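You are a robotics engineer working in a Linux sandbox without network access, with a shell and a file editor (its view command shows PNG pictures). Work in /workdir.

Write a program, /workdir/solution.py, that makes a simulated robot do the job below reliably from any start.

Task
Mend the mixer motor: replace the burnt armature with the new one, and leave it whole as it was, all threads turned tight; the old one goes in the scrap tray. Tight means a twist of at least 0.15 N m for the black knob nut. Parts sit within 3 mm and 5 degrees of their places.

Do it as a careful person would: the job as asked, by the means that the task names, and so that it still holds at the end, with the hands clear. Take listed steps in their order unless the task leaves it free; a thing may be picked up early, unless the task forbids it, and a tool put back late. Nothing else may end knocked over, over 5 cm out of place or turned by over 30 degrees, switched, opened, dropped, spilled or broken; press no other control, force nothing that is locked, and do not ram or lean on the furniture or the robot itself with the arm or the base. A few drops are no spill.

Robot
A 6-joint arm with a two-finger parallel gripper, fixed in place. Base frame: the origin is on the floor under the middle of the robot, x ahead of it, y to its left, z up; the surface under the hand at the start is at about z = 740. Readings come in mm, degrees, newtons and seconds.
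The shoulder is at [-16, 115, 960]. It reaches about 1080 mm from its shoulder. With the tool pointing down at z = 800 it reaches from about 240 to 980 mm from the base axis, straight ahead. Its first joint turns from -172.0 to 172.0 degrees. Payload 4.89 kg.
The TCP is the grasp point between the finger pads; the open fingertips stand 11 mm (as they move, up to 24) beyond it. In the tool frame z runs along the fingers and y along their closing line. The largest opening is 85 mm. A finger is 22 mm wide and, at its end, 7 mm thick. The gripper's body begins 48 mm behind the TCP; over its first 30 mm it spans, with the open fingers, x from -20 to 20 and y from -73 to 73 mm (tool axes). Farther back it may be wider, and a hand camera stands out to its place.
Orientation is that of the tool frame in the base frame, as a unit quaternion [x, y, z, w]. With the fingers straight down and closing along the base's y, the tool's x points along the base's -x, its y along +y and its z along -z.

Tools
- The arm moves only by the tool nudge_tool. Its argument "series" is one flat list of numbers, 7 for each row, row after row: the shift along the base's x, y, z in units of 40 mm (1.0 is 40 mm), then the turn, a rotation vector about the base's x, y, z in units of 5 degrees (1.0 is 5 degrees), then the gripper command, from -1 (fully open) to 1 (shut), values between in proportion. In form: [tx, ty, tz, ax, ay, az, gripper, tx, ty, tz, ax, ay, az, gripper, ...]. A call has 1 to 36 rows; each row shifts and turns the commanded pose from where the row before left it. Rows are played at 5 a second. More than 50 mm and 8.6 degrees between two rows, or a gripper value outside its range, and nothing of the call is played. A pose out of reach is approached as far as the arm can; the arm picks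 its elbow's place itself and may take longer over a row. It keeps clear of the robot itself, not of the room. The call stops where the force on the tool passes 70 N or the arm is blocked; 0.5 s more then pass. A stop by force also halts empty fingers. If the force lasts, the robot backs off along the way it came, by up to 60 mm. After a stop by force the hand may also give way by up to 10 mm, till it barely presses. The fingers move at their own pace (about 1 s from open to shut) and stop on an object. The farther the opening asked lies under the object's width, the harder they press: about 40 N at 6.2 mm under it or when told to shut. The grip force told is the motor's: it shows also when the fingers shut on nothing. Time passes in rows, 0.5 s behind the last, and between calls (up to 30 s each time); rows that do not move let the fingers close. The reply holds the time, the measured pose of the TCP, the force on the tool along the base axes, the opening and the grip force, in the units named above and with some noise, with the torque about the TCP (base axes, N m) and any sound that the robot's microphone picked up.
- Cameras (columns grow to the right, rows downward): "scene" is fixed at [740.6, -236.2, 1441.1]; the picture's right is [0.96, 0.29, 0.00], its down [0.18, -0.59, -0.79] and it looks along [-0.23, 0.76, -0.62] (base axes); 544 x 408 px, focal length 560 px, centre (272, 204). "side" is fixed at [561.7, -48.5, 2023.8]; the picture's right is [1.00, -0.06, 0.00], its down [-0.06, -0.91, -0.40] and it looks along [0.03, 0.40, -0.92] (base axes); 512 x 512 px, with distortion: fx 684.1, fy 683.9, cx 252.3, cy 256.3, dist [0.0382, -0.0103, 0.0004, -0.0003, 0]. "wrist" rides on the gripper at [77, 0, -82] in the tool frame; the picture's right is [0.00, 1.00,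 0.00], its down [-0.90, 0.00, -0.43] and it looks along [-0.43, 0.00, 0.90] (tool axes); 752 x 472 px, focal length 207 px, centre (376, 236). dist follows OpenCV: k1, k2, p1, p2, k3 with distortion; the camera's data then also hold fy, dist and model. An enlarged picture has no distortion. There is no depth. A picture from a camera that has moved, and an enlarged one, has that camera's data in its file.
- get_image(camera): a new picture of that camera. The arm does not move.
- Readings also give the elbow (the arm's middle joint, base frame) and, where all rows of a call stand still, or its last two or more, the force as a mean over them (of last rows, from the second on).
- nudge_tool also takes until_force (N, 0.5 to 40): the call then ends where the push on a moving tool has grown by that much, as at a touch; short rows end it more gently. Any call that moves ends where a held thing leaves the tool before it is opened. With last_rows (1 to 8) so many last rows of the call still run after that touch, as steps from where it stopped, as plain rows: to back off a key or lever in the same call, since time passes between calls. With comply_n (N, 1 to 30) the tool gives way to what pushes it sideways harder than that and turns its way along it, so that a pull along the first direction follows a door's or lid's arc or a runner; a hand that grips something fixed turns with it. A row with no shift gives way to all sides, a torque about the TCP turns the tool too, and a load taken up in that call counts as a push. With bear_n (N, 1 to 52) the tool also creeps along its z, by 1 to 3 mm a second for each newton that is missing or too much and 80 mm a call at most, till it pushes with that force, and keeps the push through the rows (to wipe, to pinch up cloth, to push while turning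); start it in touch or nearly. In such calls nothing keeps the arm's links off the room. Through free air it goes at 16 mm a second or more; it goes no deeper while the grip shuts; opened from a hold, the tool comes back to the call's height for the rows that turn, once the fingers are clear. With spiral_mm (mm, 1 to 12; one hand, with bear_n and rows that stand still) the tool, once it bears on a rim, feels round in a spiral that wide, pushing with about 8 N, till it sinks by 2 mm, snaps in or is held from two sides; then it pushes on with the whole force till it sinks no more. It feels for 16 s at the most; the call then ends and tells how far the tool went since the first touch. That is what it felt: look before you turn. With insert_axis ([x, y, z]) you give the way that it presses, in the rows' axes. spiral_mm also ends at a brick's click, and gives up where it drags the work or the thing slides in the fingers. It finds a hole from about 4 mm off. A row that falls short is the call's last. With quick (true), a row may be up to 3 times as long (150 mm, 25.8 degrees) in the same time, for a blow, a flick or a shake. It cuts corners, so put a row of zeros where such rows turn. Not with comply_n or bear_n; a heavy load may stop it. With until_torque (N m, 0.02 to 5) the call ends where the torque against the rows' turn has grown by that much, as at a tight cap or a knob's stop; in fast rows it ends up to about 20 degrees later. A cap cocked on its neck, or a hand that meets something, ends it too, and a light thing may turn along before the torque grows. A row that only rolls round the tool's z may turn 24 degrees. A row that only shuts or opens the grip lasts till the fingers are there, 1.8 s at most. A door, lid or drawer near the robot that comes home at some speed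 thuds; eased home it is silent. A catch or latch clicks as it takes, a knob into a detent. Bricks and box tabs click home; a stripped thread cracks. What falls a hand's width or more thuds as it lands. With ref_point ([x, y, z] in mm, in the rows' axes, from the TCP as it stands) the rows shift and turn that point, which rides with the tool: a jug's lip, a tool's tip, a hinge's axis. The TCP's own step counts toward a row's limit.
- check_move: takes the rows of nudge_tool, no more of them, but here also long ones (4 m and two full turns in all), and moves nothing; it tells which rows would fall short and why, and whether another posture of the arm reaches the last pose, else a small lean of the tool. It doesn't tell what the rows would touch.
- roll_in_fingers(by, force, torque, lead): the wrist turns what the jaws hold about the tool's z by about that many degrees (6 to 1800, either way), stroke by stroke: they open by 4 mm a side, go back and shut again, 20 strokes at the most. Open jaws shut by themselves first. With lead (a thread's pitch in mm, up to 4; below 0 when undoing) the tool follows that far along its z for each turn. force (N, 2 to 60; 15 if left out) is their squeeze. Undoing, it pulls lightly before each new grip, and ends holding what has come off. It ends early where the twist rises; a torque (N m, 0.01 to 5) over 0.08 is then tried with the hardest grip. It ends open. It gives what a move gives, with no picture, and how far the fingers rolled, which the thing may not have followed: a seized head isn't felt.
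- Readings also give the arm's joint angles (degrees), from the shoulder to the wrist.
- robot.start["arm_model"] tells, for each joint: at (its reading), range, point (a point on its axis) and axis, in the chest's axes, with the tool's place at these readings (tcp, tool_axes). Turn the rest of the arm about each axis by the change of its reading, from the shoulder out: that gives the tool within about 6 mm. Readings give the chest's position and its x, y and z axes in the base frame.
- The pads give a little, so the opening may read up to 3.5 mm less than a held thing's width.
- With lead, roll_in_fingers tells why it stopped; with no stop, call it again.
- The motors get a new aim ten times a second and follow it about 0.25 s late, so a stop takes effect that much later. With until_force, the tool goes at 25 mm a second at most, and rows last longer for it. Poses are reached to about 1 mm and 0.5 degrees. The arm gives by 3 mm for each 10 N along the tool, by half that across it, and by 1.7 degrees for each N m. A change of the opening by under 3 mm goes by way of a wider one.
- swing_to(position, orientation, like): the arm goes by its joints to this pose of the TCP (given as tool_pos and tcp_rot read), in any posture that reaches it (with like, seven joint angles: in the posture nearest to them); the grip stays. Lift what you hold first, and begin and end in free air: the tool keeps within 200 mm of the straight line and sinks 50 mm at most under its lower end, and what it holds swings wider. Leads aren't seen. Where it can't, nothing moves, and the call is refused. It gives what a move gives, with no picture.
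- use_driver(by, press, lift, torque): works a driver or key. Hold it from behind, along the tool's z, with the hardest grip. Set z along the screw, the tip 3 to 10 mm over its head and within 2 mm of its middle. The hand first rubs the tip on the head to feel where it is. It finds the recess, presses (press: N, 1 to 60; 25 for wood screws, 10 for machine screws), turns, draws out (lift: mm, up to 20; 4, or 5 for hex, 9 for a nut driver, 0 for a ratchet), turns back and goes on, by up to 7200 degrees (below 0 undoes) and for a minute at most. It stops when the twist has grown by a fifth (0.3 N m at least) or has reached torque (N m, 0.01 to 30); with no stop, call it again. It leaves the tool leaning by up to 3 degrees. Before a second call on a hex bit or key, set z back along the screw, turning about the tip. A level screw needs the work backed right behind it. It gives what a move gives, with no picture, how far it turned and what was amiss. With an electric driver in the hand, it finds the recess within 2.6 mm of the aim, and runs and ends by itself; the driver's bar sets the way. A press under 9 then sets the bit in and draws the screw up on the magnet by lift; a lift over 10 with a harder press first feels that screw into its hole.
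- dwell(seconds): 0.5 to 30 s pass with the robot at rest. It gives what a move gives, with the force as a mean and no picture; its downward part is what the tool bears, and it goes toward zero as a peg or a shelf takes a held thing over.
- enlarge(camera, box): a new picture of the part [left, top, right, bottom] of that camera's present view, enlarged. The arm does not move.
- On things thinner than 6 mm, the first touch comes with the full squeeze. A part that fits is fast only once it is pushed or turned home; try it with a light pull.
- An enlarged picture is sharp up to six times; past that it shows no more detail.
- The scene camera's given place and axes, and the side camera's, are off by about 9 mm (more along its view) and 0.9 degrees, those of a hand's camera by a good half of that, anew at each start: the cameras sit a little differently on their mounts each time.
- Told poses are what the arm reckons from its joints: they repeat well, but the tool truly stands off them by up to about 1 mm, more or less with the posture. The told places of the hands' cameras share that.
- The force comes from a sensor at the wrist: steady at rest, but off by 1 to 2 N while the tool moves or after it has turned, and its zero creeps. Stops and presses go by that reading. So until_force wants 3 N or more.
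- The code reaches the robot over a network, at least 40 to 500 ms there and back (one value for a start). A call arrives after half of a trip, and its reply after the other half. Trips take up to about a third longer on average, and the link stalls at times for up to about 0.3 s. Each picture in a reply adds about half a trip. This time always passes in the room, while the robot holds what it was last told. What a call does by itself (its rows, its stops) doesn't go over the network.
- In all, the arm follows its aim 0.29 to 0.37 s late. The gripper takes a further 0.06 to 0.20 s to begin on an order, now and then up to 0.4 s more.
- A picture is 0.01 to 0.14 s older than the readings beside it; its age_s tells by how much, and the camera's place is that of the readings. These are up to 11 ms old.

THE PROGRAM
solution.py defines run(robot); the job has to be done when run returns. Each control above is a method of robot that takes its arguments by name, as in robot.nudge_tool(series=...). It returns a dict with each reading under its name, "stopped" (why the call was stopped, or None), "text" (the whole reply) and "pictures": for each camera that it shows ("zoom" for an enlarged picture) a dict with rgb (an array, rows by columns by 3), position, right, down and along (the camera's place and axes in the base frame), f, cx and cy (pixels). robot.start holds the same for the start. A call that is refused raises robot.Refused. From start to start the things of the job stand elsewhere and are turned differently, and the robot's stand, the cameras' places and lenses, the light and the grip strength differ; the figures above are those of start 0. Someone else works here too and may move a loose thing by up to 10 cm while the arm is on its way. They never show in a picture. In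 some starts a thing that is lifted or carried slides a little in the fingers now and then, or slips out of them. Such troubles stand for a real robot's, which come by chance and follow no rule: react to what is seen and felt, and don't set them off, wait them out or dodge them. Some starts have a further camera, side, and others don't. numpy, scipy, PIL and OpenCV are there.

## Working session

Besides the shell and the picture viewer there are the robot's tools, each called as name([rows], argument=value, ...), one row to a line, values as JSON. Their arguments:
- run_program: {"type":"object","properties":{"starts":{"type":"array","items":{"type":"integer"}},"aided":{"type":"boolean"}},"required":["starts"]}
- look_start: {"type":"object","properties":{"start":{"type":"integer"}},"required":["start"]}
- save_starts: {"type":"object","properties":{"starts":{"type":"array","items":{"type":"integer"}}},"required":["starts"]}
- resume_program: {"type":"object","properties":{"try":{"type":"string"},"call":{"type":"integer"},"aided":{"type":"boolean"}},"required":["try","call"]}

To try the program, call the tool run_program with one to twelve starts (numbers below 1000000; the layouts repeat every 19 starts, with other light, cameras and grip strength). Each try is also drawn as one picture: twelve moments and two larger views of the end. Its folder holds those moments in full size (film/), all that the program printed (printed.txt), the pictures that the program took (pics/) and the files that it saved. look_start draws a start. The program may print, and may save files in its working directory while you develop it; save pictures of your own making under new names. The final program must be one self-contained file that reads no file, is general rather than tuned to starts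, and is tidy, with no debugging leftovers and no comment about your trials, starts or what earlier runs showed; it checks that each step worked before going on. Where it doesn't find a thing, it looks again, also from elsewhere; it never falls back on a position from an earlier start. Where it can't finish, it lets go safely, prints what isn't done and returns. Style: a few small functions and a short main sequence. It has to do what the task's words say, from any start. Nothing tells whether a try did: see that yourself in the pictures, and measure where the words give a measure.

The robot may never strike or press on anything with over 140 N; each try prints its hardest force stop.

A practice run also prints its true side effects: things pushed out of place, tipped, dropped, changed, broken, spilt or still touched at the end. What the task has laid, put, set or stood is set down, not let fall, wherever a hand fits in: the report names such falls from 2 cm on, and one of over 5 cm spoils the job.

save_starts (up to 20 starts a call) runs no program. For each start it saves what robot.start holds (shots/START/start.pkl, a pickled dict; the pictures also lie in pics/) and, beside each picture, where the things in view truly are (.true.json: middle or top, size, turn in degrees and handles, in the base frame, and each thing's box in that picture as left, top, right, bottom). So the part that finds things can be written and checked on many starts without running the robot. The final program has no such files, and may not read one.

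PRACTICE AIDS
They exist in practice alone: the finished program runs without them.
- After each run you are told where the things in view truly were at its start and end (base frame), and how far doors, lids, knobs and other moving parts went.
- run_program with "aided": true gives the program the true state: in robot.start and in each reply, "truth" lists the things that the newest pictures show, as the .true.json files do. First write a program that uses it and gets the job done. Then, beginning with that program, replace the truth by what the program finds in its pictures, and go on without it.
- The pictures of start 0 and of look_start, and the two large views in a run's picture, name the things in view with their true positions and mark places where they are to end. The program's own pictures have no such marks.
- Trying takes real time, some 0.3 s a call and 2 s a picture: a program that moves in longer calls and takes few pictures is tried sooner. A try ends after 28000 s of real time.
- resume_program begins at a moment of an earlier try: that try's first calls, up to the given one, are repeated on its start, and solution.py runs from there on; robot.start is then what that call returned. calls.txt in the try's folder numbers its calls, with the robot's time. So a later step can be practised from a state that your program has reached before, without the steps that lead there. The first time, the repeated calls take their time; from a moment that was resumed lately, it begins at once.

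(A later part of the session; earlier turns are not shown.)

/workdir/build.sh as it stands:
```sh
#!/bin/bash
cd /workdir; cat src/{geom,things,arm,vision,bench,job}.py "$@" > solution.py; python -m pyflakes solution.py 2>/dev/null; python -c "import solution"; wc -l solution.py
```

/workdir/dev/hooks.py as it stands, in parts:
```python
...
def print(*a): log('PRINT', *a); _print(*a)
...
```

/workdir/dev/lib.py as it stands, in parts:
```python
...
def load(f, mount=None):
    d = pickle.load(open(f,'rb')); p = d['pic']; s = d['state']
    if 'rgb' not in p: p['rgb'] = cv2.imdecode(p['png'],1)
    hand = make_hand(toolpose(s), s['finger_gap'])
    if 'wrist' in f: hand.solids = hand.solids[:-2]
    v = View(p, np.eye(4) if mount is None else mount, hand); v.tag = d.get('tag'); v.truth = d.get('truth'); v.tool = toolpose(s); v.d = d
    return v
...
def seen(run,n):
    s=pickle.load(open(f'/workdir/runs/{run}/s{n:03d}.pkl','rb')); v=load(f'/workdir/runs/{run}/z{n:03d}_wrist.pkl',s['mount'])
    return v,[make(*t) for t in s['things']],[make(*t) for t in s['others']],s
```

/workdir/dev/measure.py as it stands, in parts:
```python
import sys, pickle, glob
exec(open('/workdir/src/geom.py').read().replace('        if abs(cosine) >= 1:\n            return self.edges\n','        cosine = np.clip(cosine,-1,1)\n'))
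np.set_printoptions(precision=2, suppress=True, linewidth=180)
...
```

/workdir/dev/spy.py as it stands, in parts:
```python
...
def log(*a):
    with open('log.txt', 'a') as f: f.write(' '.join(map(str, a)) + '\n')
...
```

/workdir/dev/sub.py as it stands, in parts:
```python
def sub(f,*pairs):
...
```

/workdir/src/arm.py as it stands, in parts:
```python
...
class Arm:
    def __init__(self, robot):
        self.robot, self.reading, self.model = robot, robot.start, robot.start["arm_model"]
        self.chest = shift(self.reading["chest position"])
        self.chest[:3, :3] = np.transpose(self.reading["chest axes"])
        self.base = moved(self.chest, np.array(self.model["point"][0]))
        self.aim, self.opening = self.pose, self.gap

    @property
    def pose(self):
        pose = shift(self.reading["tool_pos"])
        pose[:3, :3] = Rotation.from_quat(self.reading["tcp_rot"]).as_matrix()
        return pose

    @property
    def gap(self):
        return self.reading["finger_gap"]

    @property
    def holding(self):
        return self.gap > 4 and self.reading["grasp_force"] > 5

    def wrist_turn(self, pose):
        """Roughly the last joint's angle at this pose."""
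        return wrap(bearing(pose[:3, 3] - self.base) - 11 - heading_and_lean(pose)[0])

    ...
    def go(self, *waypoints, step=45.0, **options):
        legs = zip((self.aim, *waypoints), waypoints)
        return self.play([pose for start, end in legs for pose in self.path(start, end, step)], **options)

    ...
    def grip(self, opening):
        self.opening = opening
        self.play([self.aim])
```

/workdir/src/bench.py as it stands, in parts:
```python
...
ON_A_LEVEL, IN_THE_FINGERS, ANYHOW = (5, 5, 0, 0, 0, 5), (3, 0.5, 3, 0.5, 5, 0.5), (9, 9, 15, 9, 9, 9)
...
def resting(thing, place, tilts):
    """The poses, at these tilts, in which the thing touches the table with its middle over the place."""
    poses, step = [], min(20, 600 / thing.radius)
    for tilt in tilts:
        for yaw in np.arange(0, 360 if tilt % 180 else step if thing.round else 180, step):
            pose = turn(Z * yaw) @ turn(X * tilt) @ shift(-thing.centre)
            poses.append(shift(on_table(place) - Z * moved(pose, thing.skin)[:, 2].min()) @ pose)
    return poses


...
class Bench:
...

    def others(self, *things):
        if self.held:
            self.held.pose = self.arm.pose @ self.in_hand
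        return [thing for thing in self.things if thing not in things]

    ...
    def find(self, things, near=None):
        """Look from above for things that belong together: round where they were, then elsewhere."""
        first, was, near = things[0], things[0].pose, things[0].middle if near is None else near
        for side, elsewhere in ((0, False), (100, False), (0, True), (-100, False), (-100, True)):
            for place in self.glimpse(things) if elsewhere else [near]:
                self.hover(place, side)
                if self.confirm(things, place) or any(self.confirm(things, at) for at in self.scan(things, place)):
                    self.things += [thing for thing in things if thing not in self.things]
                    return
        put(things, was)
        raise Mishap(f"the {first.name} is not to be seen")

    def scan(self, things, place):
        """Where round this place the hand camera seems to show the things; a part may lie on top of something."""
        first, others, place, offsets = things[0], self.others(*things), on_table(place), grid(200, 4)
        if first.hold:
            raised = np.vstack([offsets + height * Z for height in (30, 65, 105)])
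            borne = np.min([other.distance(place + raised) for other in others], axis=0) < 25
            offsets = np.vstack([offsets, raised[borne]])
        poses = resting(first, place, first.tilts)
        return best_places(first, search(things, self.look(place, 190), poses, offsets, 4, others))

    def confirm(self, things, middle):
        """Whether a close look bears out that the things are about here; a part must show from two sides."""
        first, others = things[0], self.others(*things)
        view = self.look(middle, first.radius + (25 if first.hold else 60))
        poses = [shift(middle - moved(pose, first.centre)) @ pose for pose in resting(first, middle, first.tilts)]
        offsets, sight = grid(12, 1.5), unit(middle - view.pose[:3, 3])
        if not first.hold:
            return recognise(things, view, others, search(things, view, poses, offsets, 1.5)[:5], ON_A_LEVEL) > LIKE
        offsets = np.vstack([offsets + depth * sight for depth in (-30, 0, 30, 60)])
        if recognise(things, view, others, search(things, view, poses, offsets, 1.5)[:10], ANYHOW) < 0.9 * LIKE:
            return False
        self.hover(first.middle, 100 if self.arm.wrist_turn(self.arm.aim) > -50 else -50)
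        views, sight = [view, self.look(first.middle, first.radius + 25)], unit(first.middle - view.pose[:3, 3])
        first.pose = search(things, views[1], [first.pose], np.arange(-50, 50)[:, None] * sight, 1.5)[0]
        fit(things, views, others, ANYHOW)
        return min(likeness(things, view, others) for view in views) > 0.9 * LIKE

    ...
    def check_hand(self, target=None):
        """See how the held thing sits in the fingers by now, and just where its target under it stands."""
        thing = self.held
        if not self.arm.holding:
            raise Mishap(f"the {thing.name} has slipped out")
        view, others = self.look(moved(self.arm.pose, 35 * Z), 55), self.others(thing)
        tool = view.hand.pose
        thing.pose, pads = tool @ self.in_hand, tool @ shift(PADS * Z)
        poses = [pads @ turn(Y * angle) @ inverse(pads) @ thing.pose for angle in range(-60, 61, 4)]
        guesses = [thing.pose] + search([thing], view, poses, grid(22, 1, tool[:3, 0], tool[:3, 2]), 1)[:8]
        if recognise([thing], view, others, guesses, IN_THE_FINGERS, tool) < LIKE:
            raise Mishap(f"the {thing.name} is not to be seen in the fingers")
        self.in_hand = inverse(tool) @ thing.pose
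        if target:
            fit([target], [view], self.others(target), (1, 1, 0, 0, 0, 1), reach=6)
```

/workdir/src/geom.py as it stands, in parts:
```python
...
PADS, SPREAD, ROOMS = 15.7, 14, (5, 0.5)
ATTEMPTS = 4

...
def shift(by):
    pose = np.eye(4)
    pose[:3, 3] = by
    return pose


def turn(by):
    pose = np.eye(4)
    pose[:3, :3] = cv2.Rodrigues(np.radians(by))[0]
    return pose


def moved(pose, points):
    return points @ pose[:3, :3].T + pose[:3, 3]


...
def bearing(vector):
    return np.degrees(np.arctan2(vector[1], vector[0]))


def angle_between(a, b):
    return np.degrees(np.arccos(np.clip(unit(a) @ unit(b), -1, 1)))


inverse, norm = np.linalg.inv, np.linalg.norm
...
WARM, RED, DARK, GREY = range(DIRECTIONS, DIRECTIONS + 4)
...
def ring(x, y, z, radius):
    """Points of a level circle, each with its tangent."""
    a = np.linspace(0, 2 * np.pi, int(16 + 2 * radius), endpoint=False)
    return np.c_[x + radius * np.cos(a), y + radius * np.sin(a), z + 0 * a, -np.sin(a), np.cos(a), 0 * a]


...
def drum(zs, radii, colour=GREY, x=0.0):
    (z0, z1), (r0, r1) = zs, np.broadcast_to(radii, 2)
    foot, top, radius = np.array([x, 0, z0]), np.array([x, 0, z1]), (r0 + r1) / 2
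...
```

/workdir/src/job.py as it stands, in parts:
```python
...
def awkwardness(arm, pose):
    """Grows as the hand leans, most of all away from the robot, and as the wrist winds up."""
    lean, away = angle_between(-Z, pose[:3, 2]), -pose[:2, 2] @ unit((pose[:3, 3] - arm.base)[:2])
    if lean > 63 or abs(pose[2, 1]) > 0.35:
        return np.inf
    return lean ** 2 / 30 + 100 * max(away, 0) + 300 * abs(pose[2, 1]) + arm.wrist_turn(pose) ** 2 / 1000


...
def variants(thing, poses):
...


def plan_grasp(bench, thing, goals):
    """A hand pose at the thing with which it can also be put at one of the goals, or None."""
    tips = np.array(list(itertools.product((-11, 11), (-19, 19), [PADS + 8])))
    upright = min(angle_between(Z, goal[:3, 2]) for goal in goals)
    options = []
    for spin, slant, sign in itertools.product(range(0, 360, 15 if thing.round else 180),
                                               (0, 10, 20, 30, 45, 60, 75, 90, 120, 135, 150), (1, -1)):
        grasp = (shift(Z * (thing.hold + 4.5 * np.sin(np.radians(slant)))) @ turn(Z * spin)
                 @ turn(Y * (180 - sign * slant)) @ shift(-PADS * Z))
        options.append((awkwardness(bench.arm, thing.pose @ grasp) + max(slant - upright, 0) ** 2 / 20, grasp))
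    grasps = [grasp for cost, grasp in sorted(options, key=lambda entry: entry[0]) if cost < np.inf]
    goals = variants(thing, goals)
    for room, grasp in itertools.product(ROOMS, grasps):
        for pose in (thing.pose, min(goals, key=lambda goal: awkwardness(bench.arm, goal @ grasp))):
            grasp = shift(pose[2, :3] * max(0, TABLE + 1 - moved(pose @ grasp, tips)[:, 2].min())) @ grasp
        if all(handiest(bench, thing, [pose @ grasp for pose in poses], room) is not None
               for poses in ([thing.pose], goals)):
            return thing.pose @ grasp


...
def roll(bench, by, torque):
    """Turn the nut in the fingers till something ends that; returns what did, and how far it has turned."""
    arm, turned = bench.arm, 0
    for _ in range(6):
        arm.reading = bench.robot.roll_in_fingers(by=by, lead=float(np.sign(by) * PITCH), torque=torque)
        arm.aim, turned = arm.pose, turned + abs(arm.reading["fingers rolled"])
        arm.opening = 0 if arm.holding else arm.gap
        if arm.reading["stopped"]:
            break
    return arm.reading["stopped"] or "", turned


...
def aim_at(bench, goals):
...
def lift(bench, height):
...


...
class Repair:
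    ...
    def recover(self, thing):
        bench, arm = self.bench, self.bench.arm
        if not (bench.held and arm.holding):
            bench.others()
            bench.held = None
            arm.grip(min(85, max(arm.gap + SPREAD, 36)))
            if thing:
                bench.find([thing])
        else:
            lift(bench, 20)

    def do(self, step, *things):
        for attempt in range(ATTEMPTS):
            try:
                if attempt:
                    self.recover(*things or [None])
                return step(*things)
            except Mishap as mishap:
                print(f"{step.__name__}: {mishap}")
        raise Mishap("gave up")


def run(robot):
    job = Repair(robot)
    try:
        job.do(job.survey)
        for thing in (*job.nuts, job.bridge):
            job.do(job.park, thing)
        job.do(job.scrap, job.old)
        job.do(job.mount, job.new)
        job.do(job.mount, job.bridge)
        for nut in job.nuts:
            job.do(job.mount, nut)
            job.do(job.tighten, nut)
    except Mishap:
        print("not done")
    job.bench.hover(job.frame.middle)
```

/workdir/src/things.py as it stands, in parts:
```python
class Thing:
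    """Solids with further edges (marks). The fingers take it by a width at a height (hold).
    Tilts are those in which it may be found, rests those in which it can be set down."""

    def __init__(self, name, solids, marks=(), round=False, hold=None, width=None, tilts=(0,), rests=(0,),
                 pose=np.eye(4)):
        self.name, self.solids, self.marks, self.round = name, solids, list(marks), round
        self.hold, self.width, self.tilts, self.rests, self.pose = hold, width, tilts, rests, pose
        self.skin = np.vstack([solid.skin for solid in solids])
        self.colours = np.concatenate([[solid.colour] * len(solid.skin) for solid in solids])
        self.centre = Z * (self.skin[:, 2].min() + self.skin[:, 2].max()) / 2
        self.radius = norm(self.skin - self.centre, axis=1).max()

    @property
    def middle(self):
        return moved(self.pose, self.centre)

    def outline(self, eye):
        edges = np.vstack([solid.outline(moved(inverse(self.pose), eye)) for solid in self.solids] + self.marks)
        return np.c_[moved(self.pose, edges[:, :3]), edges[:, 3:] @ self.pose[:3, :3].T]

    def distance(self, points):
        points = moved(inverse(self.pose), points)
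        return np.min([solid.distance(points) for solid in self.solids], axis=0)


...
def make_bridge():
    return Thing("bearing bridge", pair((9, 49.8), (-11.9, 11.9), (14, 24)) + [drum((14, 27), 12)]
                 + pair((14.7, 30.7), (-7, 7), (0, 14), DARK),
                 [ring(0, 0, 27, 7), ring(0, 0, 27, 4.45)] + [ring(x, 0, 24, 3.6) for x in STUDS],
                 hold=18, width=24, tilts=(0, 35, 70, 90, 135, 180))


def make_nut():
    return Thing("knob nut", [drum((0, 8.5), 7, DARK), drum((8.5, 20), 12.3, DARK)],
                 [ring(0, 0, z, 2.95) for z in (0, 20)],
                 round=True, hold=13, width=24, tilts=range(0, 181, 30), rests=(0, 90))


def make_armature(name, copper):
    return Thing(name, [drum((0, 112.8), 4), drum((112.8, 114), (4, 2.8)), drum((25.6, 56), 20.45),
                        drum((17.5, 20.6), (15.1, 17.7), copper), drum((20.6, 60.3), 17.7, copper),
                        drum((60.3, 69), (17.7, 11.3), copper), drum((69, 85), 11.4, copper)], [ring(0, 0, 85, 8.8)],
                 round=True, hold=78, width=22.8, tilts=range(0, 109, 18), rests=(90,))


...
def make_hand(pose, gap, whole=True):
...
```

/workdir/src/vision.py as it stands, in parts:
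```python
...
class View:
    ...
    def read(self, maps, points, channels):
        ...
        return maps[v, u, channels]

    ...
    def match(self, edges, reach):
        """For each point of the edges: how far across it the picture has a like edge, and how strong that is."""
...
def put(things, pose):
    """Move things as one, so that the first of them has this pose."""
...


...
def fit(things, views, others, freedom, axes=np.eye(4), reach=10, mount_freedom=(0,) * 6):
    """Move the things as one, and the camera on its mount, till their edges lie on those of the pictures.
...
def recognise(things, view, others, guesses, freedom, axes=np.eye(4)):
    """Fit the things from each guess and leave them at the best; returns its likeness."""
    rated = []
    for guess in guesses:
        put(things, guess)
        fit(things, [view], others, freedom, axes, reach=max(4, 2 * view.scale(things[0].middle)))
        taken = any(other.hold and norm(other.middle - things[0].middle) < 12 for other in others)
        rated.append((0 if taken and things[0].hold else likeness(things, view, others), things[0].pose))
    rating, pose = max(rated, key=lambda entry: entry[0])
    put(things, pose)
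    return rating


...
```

View /tmp/b.png

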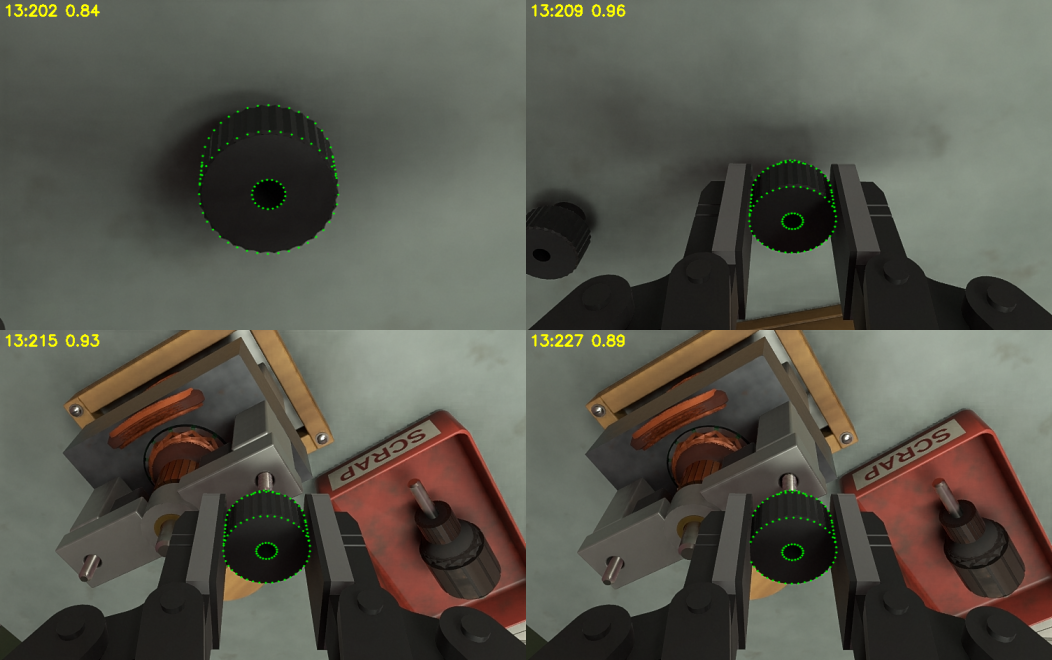

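```bash
cd /workdir && cat > dev/t7.py <<'E'
exec(open('/workdir/dev/lib.py').read()); import re
cases=[]
for f in sorted(glob.glob('/workdir/runs/01[4-9]_*/log.txt')):
    run=f.split('/')[-2]
    for l in open(f):
        m=re.match(r'\s+SEE (\d+) (.+?) 0\.[6-9]\d .*slide',l) or re.match(r'\s+SEE (\d+) (.+?) 1\.00 .*slide',l)
        if m: cases.append((run,int(m[1]),m[2]))
def nut(r): return Thing("knob nut", [drum((0, 8.5), 7, DARK), drum((8.5, 20), r, DARK)],[ring(0, 0, z, 2.95) for z in (0, 20)],round=True, hold=13, width=24)
for name,variants_ in (('knob nut',(12.3,12.15,12.0)),('bearing bridge',(0,)),('burnt armature',(0,)),('new armature',(0,))):
  for r in variants_:
    out=[]
    for run,n,nm in cases:
        if nm!=name: continue
        v,th,ot,s=seen(run,n); t=th[0]
        if r: p=t.pose; t=nut(r); t.pose=p
        fit([t],[v],ot,IN_THE_FINGERS,v.tool,reach=5)
        c=min([q for q in v.truth if name in q['name']],key=lambda q:norm(t.middle-q['centre']))
        out.append((t.middle-c['centre'])@v.tool[:3,:3])
    out=np.array(out); print(name,r,len(out),'mean',out.mean(0),'sd',out.std(0),'max',abs(out).max(0))
E
python dev/t7.py
```

```text
knob nut 12.3 30 mean [-1.05 -0.2   1.78] sd [0.53 0.6  0.43] max [2.08 1.22 2.61]
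knob nut 12.15 30 mean [-0.46 -0.21  1.  ] sd [0.52 0.6  0.42] max [1.59 1.22 1.87]
knob nut 12.0 30 mean [ 0.11 -0.22  0.24] sd [0.51 0.6  0.42] max [0.98 1.22 1.03]
bearing bridge 0 16 mean [-0.32 -0.06 -0.17] sd [0.46 0.52 0.34] max [1.07 1.15 0.66]
burnt armature 0 6 mean [-0.21 -0.6  -0.04] sd [0.6  0.6  0.29] max [0.91 1.33 0.36]
new armature 0 9 mean [-0.29 -0.38 -0.05] sd [0.4  0.48 0.33] max [0.83 1.34 0.49]
```

```bash
cd /workdir && cat dev/sub.py && cat > /tmp/e.py <<'E'
exec(open('/workdir/dev/sub.py').read())
sub('src/things.py',
(('    """Solids with further','        self.skin = np.vstack'),
'''    """Solids with further edges (marks). A part has holds: poses where the fingers take it by its width along y.
    Tilts are the rotation vectors with which it may be found, rests those with which it is set down for a new grip."""

    def __init__(self, name, solids, marks=(), round=False, holds=(), width=None, tilts=(0 * X,), rests=(),
                 pose=np.eye(4)):
        self.name, self.solids, self.marks, self.round = name, solids, list(marks), round
        self.holds, self.width, self.tilts, self.rests, self.pose = holds, width, tilts, rests, pose
'''),
('hold=18, width=24, tilts=(0, 35, 70, 90, 135, 180))',
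 '''holds=[shift(18 * Z)] + [shift([x, 0, 12]) @ turn(X * a) for x in (27, -27) for a in (90, -90)],
                 width=24, tilts=[*np.outer((0, 35, 70, 90, 135, 180), X), 30 * Y, 90 * Y], rests=(90 * Y, -90 * Y))'''),
('12.3, DARK','12, DARK'),
('round=True, hold=13, width=24, tilts=range(0, 181, 30), rests=(0, 90))','round=True, holds=[shift(13 * Z)], width=24, tilts=np.outer(range(0, 181, 30), X), rests=(0 * X, 90 * X))'),
('round=True, hold=78, width=22.8, tilts=range(0, 109, 18), rests=(90,))','round=True, holds=[shift(78 * Z)], width=22.8, tilts=np.outer(range(0, 109, 18), X), rests=[90 * X])'))
sub('src/vision.py',('other.hold and','other.holds and'),('things[0].hold else','things[0].holds else'))
sub('src/bench.py',
('360 if tilt % 180 else','360 if norm(tilt) % 180 else'),('turn(X * tilt) @ shift(-thing.centre)','turn(tilt) @ shift(-thing.centre)'),
('if first.hold:','if first.holds:'),('25 if first.hold else','25 if first.holds else'),('if not first.hold:','if not first.holds:'),
('''                    self.things += [thing for thing in things if thing not in self.things]
''','''                    self.things += [thing for thing in things if thing not in self.things]
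                    put(things, first.pose @ turn(180 * Z * (first.pose[:3, 0] @ was[:3, 0] < 0)))
'''),
('''    def others(self''','''    @property
    def holding(self):
        return self.held is not None and self.arm.pinching and abs(self.arm.gap - self.held.width) < 2.5

    def others(self'''),
('if not self.arm.holding:','if not self.holding:'))
sub('src/arm.py',('def holding','def pinching'))
sub('src/job.py',
(('    upright = min(angle','    for room, grasp in'),
'''    goals, options = variants(thing, goals), []
    downs = np.array([-goal[2, :3] for goal in goals])
    for grasp in grasps(thing):
        lean = angle_between(downs, grasp[:3, 2]).min()
        if lean < STEEPEST:
            options.append((awkwardness(bench.arm, thing.pose @ grasp) + max(lean - 30, 0) ** 2 / 8, grasp))
    options = [grasp for cost, grasp in sorted(options, key=lambda entry: entry[0]) if cost < np.inf]
'''),
('itertools.product(ROOMS, grasps)','itertools.product(ROOMS, options)'),
('if lean > 63 or','if lean > STEEPEST or'),
('def plan_grasp(','''def grasps(thing):
    """Hand poses, in the thing's own frame, in which just the pads touch it."""
    hand = make_hand(np.eye(4), thing.width + 1).skin
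    for hold, slant, sign in itertools.product(thing.holds, (0, 10, 20, 30, 45, 60, 75, 90, 120, 135, 150), (1, -1)):
        slanted = shift(4.5 * np.sin(np.radians(slant)) * Z) @ turn(Y * (180 - sign * slant)) @ shift(-PADS * Z)
        if thing.distance(moved(thing.pose @ hold @ slanted, hand)).min() > 0:
            yield from (hold @ turn(Z * spin) @ slanted for spin in range(0, 360, 15 if thing.round else 180))


def plan_grasp('''),
('0 if arm.holding else','0 if arm.pinching else'),
(('        if not (bench.held and arm.holding):','    def do(self'),
'''        if bench.holding:
            return lift(bench, 20)
        bench.others()
        bench.held = None
        if arm.pinching:
            arm.go(shift(-50 * Z) @ arm.aim, step=2.5, until_force=5)
        arm.grip(min(85, max(arm.gap + SPREAD, 36)))
        if thing:
            bench.find([thing])

'''),
('''            job.do(job.tighten, nut)
''',''))
sub('src/geom.py',('ATTEMPTS = 4','ATTEMPTS, STEEPEST = 5, 63'))
E
python /tmp/e.py && cat dev/t6.py dev/t5.py dev/t4.py
```

```text
def sub(f,*pairs):
    s=open(f).read()
    for a,b in pairs:
        if isinstance(a,tuple):
            i=s.index(a[0]); j=s.index(a[1],i) if a[1] else len(s); s=s[:i]+b+s[j:]
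        else:
            assert a in s,(f,a); s=s.replace(a,b)
    open(f,'w').write(s)
exec(open('/workdir/dev/lib.py').read())
cal=pickle.load(open('/tmp/cal.pkl','rb')); ims=[]
for s in (1,2,3,4,5,6,8,9,11,12,13,17):
    f=sorted(glob.glob(f'/workdir/runs/008_start{s}/z*wrist.pkl'))[-1]; v=load(f,cal[s][0]); a=make_armature('new',RED); t0=time.time()
    r=search([a],v,resting(a,v.tool[:3,3],a.tilts),grid(200,4),4); t=at(v.truth,'new armature'); t1=time.time()
    l=recognise([a],v,[],r[:10],ANYHOW)
    print(s,[(p-t).round() for p in best_places(a,r)],'%.2f'%l,a.middle-t,'%.1f %.1f'%(t1-t0,time.time()-t1))
class R: pass
r=R(); r.start=pickle.load(open(f'/workdir/shots/0/start.pkl','rb')); j=Repair(r); b=j.bench; j.frame.pose=shift([574,348,740])@turn(Z*135); b.things=[j.frame]
d=lambda p:'None' if p is None else 'w%.0f l%.0f'%(b.arm.wrist_turn(p),angle_between(-Z,p[:3,2]))
for t,tilt in ((j.nuts[0],90),(j.nuts[0],180),(j.new,90)):
    for p in resting(t,np.array([480,250,0]),[tilt])[::5]:
        t.pose=p; t0=time.time(); goals=[j.frame.pose@j.seats[t]]; g=plan_grasp(b,t,goals); o=d(g)
        if g is None: goals=resting(t,np.array([450,300,0]),t.rests); g=plan_grasp(b,t,goals); o+=' via '+d(g)
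        if g is not None: b.held,b.in_hand=t,inverse(g)@t.pose; o+=' -> '+d(aim_at(b,goals))+str(moved(b.in_hand,Z*t.hold)); b.held=None
        print(t.name,tilt,round(bearing(p[:3,2])),o,'%.1f'%(time.time()-t0))
exec(open('/workdir/dev/lib.py').read())
class R: pass
for s in range(19):
    r=R(); r.start=pickle.load(open(f'/workdir/shots/{s}/start.pkl','rb')); tr=json.load(open(f'/workdir/shots/{s}/pics/000_scene.true.json'))['things']
    j=Repair(r); b=j.bench; j.frame.pose=shift(on_table(at(tr,'bearing bridge')))@turn(Z*135); j.tray.pose=shift(on_table(at(tr,'mixer scrap')))@turn(Z*(truth(tr,'mixer scrap')[0]['yaw']-90))
    j.stand.pose=shift(on_table(at(tr,'new armature'))); j.new.pose=shift(6*Z)@j.stand.pose; j.old.pose=j.frame.pose@j.seats[j.old]
    b.things=[j.frame,j.tray,j.stand,j.new,j.old]; out=[]; t0=time.time()
    d=lambda p:'None' if p is None else 'w%.0f l%.0f'%(b.arm.wrist_turn(p),angle_between(-Z,p[:3,2]))
    for t,goals in ((j.old,[j.tray.pose@turn(Z * yaw) @ shift([-58, 0, 5]) @ turn(Y * 30) for yaw in (0, 180)]),(j.new,[j.old.pose])):
        p=plan_grasp(b,t,goals); out.append(d(p))
        if p is not None: b.held,b.in_hand=t,inverse(p)@t.pose; out.append(d(aim_at(b,goals))); b.held=None
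        b.things.remove(t)
    print(s,r.start['tool_pos'],out,'%.1fs'%(time.time()-t0))
exec(open('/workdir/dev/lib.py').read())
cal=pickle.load(open('/tmp/cal.pkl','rb')); ims=[]
D=dict(ch=112.8,chr=2.8,sr=4,w0=17,w0r=16,w0b=21,w1r=18.7,c0=26,c1=56,cr=20.5,w1=61,w2=69,w2r=11.3,cm0=69,cm1=85,cm=11.4,cmi=8.86)
def mk(d):
    g=type('g',(),d)
    return Thing('a',[drum((0,g.ch),g.sr),drum((g.ch,114),(g.sr,g.chr)),drum((g.w0,g.w0b),(g.w0r,g.w1r),RED),drum((g.w0b,g.w1),g.w1r,RED),drum((g.c0,g.c1),g.cr),drum((g.w1,g.w2),(g.w1r,g.w2r),RED),drum((g.cm0,g.cm1),g.cm,RED)],[ring(0,0,g.cm1,g.cmi)])
data=[]
for s in (2,4,8,9,12,13,17):
    for f in sorted(glob.glob(f'/workdir/runs/008_start{s}/z*wrist.pkl'))[5:]:
        v=load(f,cal[s][0]); a=mk(D); T=v.tool
        if v.tag=='held':
            poses=[T@shift(16*Z)@turn(Y*(180+al))@shift(-77*Z) for al in range(-30,100,4)]
            r=search([a],v,poses,grid(8,1,T[:3,0],T[:3,2]),1)
        elif v.tag=='lying':
            r=search([a],v,[shift(at(v.truth,'new armature'))@turn(Z*y)@turn(Y*90)@shift(-57*Z) for y in range(0,360,4)],grid(2,1),2)
        else: continue
        a.pose=r[0][1]; fit([a],[v],[],(3,3,3,3,3,3),reach=10)
        if norm(a.middle-at(v.truth,'new armature'))<2.5 and len(data)<200: del v.rgb; data.append([v,a.pose,f])
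print(len(data)); data=data[::2]
def cost(d):
    a=mk(d); c=0
    for (v,p,f),(idx,uv,n,w,eye) in zip(data,M):
        a.pose=p; e=a.outline(eye)
        yield ((v.pixels(e[idx,:3])-uv)*n).sum(1)
def ring(x,y,z,radius):
    a = np.linspace(0, 2*np.pi, 40, endpoint=False); return np.c_[x + radius*np.cos(a), y + radius*np.sin(a), z+0*a, -np.sin(a), np.cos(a), 0*a]
def line(a,b):
    p = np.linspace(a,b,12)[1:-1]; return np.c_[p, np.tile(unit(b-a),(len(p),1))]
for it in range(14):
    M=[];R=[];W=[];L=[]; reach=10 if it<7 else 5
    for e in data:
        v=e[0]; a=mk(D); a.pose=e[1]
        want=at(v.truth,'new armature'); ray=unit(a.middle-v.pose[:3,3]); a.pose=shift(ray*((want-a.middle)@ray)*.5)@a.pose
        fit([a],[v],[],(3,3,.02,3,3,3),axes=v.pose,reach=5); e[1]=a.pose; L.append(likeness([a],v,[]))
        eye=v.pose[:3,3]; ed=a.outline(eye); idx=np.flatnonzero(v.shows(ed[:,:3],[a])); ed=ed[idx]; o,w=v.match(ed,reach)
        M.append((idx,v.pixels(ed[:,:3]),v.tangents(ed)[:,::-1]*[1,-1],w,eye)); R.append(o); W.append(w/(1+(3*o/reach)**2))
    R=np.concatenate(R);W=np.concatenate(W); J=np.array([np.concatenate(list(cost({**D,k:D[k]+1e-5})))/1e-5 for k in D]); J[abs(J)>50]=0
    st=np.linalg.solve((J*W)@J.T+20*np.eye(len(D)),(J*W)@R)
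    D={k:round(float(D[k]+1.3*x),2) for k,x in zip(D,st)}
    if it%4==1: print(np.mean(L).round(3),D)
for v,p,f in (data[0],data[2],data[3],data[10]):
    v=load(f,v.mount); a=mk(D); a.pose=p; ims.append(draw(v,[a]))
sheet(ims,cols=2,k=1.1)
```

```bash
cd /workdir && sed -i 's/hold @ slanted, hand)).min() > 0:/hold @ slanted, hand)).min() > -0.6:/' src/job.py && cat > dev/t8.py <<'E'
exec(open('/workdir/dev/lib.py').read())
class R: pass
r=R(); r.start=pickle.load(open(f'/workdir/shots/0/start.pkl','rb')); j=Repair(r); b=j.bench; j.frame.pose=shift([574,348,740])@turn(Z*135); b.things=[j.frame]
d=lambda p:'None' if p is None else 'w%.0f l%.0f'%(b.arm.wrist_turn(p),angle_between(-Z,p[:3,2]))
for t in (j.nuts[0],j.bridge,j.new): t0=time.time(); print(t.name,sorted({(round(angle_between(-Z if abs(g[2,1])<.5 else X,g[:3,2])),*moved(g,PADS*Z).round().tolist()) for g in grasps(t)}),time.time()-t0)
for t,tilt in ((j.nuts[0],90*X),(j.nuts[0],180*X),(j.new,90*X),(j.bridge,92*X),(j.bridge,71*X),(j.bridge,180*X),(j.bridge,90*Y),(j.bridge,30*Y)):
    for p in resting(t,np.array([480,250,0]),[tilt])[::7]:
        t.pose=p; t0=time.time(); final=[j.frame.pose@j.seats[t]]; o=''
        for k in range(3):
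            goals=final; g=plan_grasp(b,t,goals)
            if g is None: goals=resting(t,np.array([450,300,0]),t.rests); g=plan_grasp(b,t,goals); o+=' via'
            o+=' '+d(g)
            if g is None: break
            b.held,b.in_hand=t,inverse(g)@t.pose; a=aim_at(b,goals); o+=' -> '+d(a); b.held=None; t.pose=a@b.in_hand
            if goals is final: break
        print(t.name,tilt,round(bearing(p[:3,2])),o,'%.1f'%(time.time()-t0))
E
python dev/t8.py; python dev/t5.py
```

```text
knob nut [(0, 0.0, 0.0, 13.0), (10, 0.0, 0.0, 14.0), (20, 0.0, 0.0, 15.0), (30, 0.0, 0.0, 15.0), (45, 0.0, 0.0, 16.0), (60, 0.0, 0.0, 17.0), (75, 0.0, 0.0, 17.0), (90, 0.0, 0.0, 17.0), (90, 0.0, 0.0, 18.0), (120, 0.0, 0.0, 17.0), (135, 0.0, 0.0, 16.0), (150, 0.0, 0.0, 15.0)] 0.048789262771606445
bearing bridge [(0, -27.0, -4.0, 12.0), (0, -27.0, 4.0, 12.0), (0, 0.0, 0.0, 18.0), (0, 27.0, -4.0, 12.0), (0, 27.0, 4.0, 12.0), (10, 0.0, 0.0, 19.0), (15, -27.0, -4.0, 12.0), (15, -27.0, 4.0, 12.0), (15, 27.0, -4.0, 12.0), (15, 27.0, 4.0, 12.0), (20, 0.0, 0.0, 20.0), (30, -27.0, -4.0, 12.0), (30, -27.0, 4.0, 12.0), (30, 0.0, 0.0, 20.0), (30, 27.0, -4.0, 12.0), (30, 27.0, 4.0, 12.0), (45, -27.0, -3.0, 12.0), (45, -27.0, 3.0, 12.0), (45, 0.0, 0.0, 21.0), (45, 27.0, -3.0, 12.0), (45, 27.0, 3.0, 12.0), (60, -27.0, -2.0, 12.0), (60, -27.0, 2.0, 12.0), (60, 0.0, 0.0, 22.0), (60, 27.0, -2.0, 12.0), (60, 27.0, 2.0, 12.0), (70, -27.0, -2.0, 12.0), (70, -27.0, 2.0, 12.0), (70, 27.0, -2.0, 12.0), (70, 27.0, 2.0, 12.0), (75, 0.0, 0.0, 22.0), (80, -27.0, -1.0, 12.0), (80, -27.0, 1.0, 12.0), (80, 27.0, -1.0, 12.0), (80, 27.0, 1.0, 12.0), (90, -27.0, 0.0, 12.0), (90, 0.0, 0.0, 22.0), (90, 27.0, 0.0, 12.0), (100, -27.0, -1.0, 12.0), (100, -27.0, 1.0, 12.0), (100, 27.0, -1.0, 12.0), (100, 27.0, 1.0, 12.0), (110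, -27.0, -2.0, 12.0), (110, -27.0, 2.0, 12.0), (110, 27.0, -2.0, 12.0), (110, 27.0, 2.0, 12.0), (120, -27.0, -2.0, 12.0), (120, -27.0, 2.0, 12.0), (120, 0.0, 0.0, 22.0), (120, 27.0, -2.0, 12.0), (120, 27.0, 2.0, 12.0), (135, -27.0, -3.0, 12.0), (135, -27.0, 3.0, 12.0), (135, 0.0, 0.0, 21.0), (135, 27.0, -3.0, 12.0), (135, 27.0, 3.0, 12.0), (150, -27.0, -4.0, 12.0), (150, -27.0, 4.0, 12.0), (150, 0.0, 0.0, 20.0), (150, 27.0, -4.0, 12.0), (150, 27.0, 4.0, 12.0), (165, -27.0, -4.0, 12.0), (165, -27.0, 4.0, 12.0), (165, 27.0, -4.0, 12.0), (165, 27.0, 4.0, 12.0), (180, -27.0, -4.0, 12.0), (180, -27.0, 4.0, 12.0), (180, 27.0, -4.0, 12.0), (180, 27.0, 4.0, 12.0)] 0.180680513381958
new armature [(0, 0.0, 0.0, 78.0), (10, 0.0, 0.0, 79.0), (20, 0.0, 0.0, 80.0), (30, 0.0, 0.0, 80.0), (45, 0.0, 0.0, 81.0), (60, 0.0, 0.0, 82.0), (75, 0.0, 0.0, 82.0), (90, 0.0, 0.0, 82.0), (120, 0.0, 0.0, 82.0)] 0.10077238082885742
knob nut [90.  0.  0.] -90  w-72 l45 -> w85 l45 0.1
knob nut [90.  0.  0.] 50  w-30 l30 -> w-3 l60 0.1
knob nut [90.  0.  0.] -170  w11 l45 -> w85 l45 0.1
knob nut [180.   0.   0.] -90  via w5 l45 -> w95 l45 w-82 l45 -> w-3 l45 0.3
new armature [90.  0.  0.] -90  w-74 l45 -> w-111 l45 0.1
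new armature [90.  0.  0.] -16  w34 l30 -> w69 l60 0.2
new armature [90.  0.  0.] 57  w-31 l33 -> w69 l60 0.2
new armature [90.  0.  0.] 131  w73 l45 -> w-111 l45 0.1
new armature [90.  0.  0.] -156  w-4 l30 -> w-111 l60 0.2
bearing bridge [92.  0.  0.] -90  via w20 l45 -> w87 l45 w-1 l45 -> w67 l45 0.5
bearing bridge [92.  0.  0.] -9  via w-59 l45 -> w87 l45 w-1 l45 -> w67 l45 0.5
bearing bridge [92.  0.  0.] 72  via w35 l45 -> w87 l45 w-2 l30 -> w69 l60 0.5
bearing bridge [92.  0.  0.] 153  via w-43 l45 -> w87 l45 w-2 l30 -> w69 l60 0.6
bearing bridge [92.  0.  0.] -126  via w55 l45 -> w87 l45 w-1 l45 -> w67 l45 0.6
bearing bridge [71.  0.  0.] -90  via w11 l48 -> w86 l45 w-1 l45 -> w67 l45 0.6
bearing bridge [71.  0.  0.] -9  via w-67 l48 -> w86 l45 w-1 l45 -> w67 l45 0.6
bearing bridge [71.  0.  0.] 72  via w44 l48 -> w86 l45 w-2 l30 -> w69 l60 0.6
bearing bridge [71.  0.  0.] 153  via w-35 l48 -> w86 l45 w-2 l30 -> w69 l60 0.6
bearing bridge [71.  0.  0.] -126  via w46 l48 -> w86 l45 w-1 l45 -> w67 l45 0.5
bearing bridge [180.   0.   0.] -90  via w20 l45 -> w78 l45 w81 l45 -> w67 l45 0.6
bearing bridge [180.   0.   0.] -9  via w-62 l45 -> w78 l45 w81 l45 -> w67 l45 0.6
bearing bridge [180.   0.   0.] 72  via w39 l45 -> w84 l45 w88 l45 -> w-111 l45 0.5
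bearing bridge [ 0. 90.  0.] 0  w19 l45 -> w-113 l45 0.2
bearing bridge [ 0. 90.  0.] 81  w-60 l45 -> w-113 l45 0.2
bearing bridge [ 0. 90.  0.] 162  w39 l45 -> w67 l45 0.2
bearing bridge [ 0. 90.  0.] -117  w-44 l45 -> w67 l45 0.2
bearing bridge [ 0. 90.  0.] -36  w54 l45 -> w-113 l45 0.2
bearing bridge [ 0. 30.  0.] 0  w20 l0 -> w-113 l30 0.2
bearing bridge [ 0. 30.  0.] 81  w-61 l0 -> w-113 l30 0.2
bearing bridge [ 0. 30.  0.] 162  w38 l0 -> w67 l30 0.2
bearing bridge [ 0. 30.  0.] -117  w-43 l0 -> w67 l30 0.2
bearing bridge [ 0. 30.  0.] -36  w55 l0 -> w-113 l30 0.2
0 [397.9, 380.9, 1108.7] ['w38 l0', 'w1 l30', 'w-1 l0', 'w38 l0'] 0.4s
1 [584.7, 21.4, 1110.1] ['w52 l0', 'w-88 l30', 'w-4 l0', 'w52 l0'] 0.3s
2 [292.7, 406.0, 1117.1] ['w47 l0', 'w74 l30', 'w4 l0', 'w47 l0'] 0.4s
3 [270.4, 338.6, 1075.1] ['w43 l0', 'w-14 l30', 'w5 l0', 'w43 l0'] 0.3s
4 [520.5, 195.7, 1128.8] ['w47 l0', 'w-32 l30', 'w6 l0', 'w47 l0'] 0.4s
5 [642.9, 36.8, 1049.8] ['w52 l0', 'w-60 l30', 'w-6 l0', 'w52 l0'] 0.3s
6 [129.0, 561.7, 1092.9] ['w43 l0', 'w-87 l30', 'w4 l0', 'w43 l0'] 0.3s
7 [551.5, -43.1, 1031.8] ['w43 l0', 'w41 l30', 'w3 l0', 'w43 l0'] 0.3s
8 [192.7, 553.2, 1050.4] ['w56 l0', 'w25 l30', 'w-0 l20', 'w71 l20'] 1.2s
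9 [354.4, 345.3, 1047.7] ['w48 l0', 'w72 l30', 'w-7 l0', 'w48 l0'] 0.4s
10 [532.2, 176.3, 1101.5] ['w47 l0', 'w-82 l30', 'w5 l0', 'w47 l0'] 0.3s
11 [177.7, 555.8, 1091.7] ['w47 l0', 'w33 l30', 'w7 l0', 'w47 l0'] 0.3s
12 [139.2, 501.9, 1084.4] ['w55 l0', 'w28 l30', 'w5 l20', 'w71 l20'] 1.1s
13 [548.6, 111.8, 1024.9] ['w40 l0', 'w-18 l30', 'w-7 l0', 'w40 l0'] 0.3s
14 [374.2, 300.9, 1109.0] ['w38 l0', 'w-14 l30', 'w1 l0', 'w38 l0'] 0.3s
15 [471.6, 415.3, 1055.0] ['w42 l0', 'w-10 l30', 'w4 l0', 'w42 l0'] 0.3s
16 [538.5, 154.9, 1043.0] ['w44 l0', 'w-9 l30', 'w3 l0', 'w44 l0'] 0.3s
17 [521.4, 205.8, 1051.4] ['w52 l0', 'w-3 l30', 'w2 l10', 'w52 l10'] 0.6s
18 [559.9, -28.2, 1072.7] ['w43 l0', 'w-24 l30', 'w4 l0', 'w43 l0'] 0.3s
```

```bash
cd /workdir && ./build.sh dev/spy.py dev/hooks.py
```

```text
1025 solution.py
```

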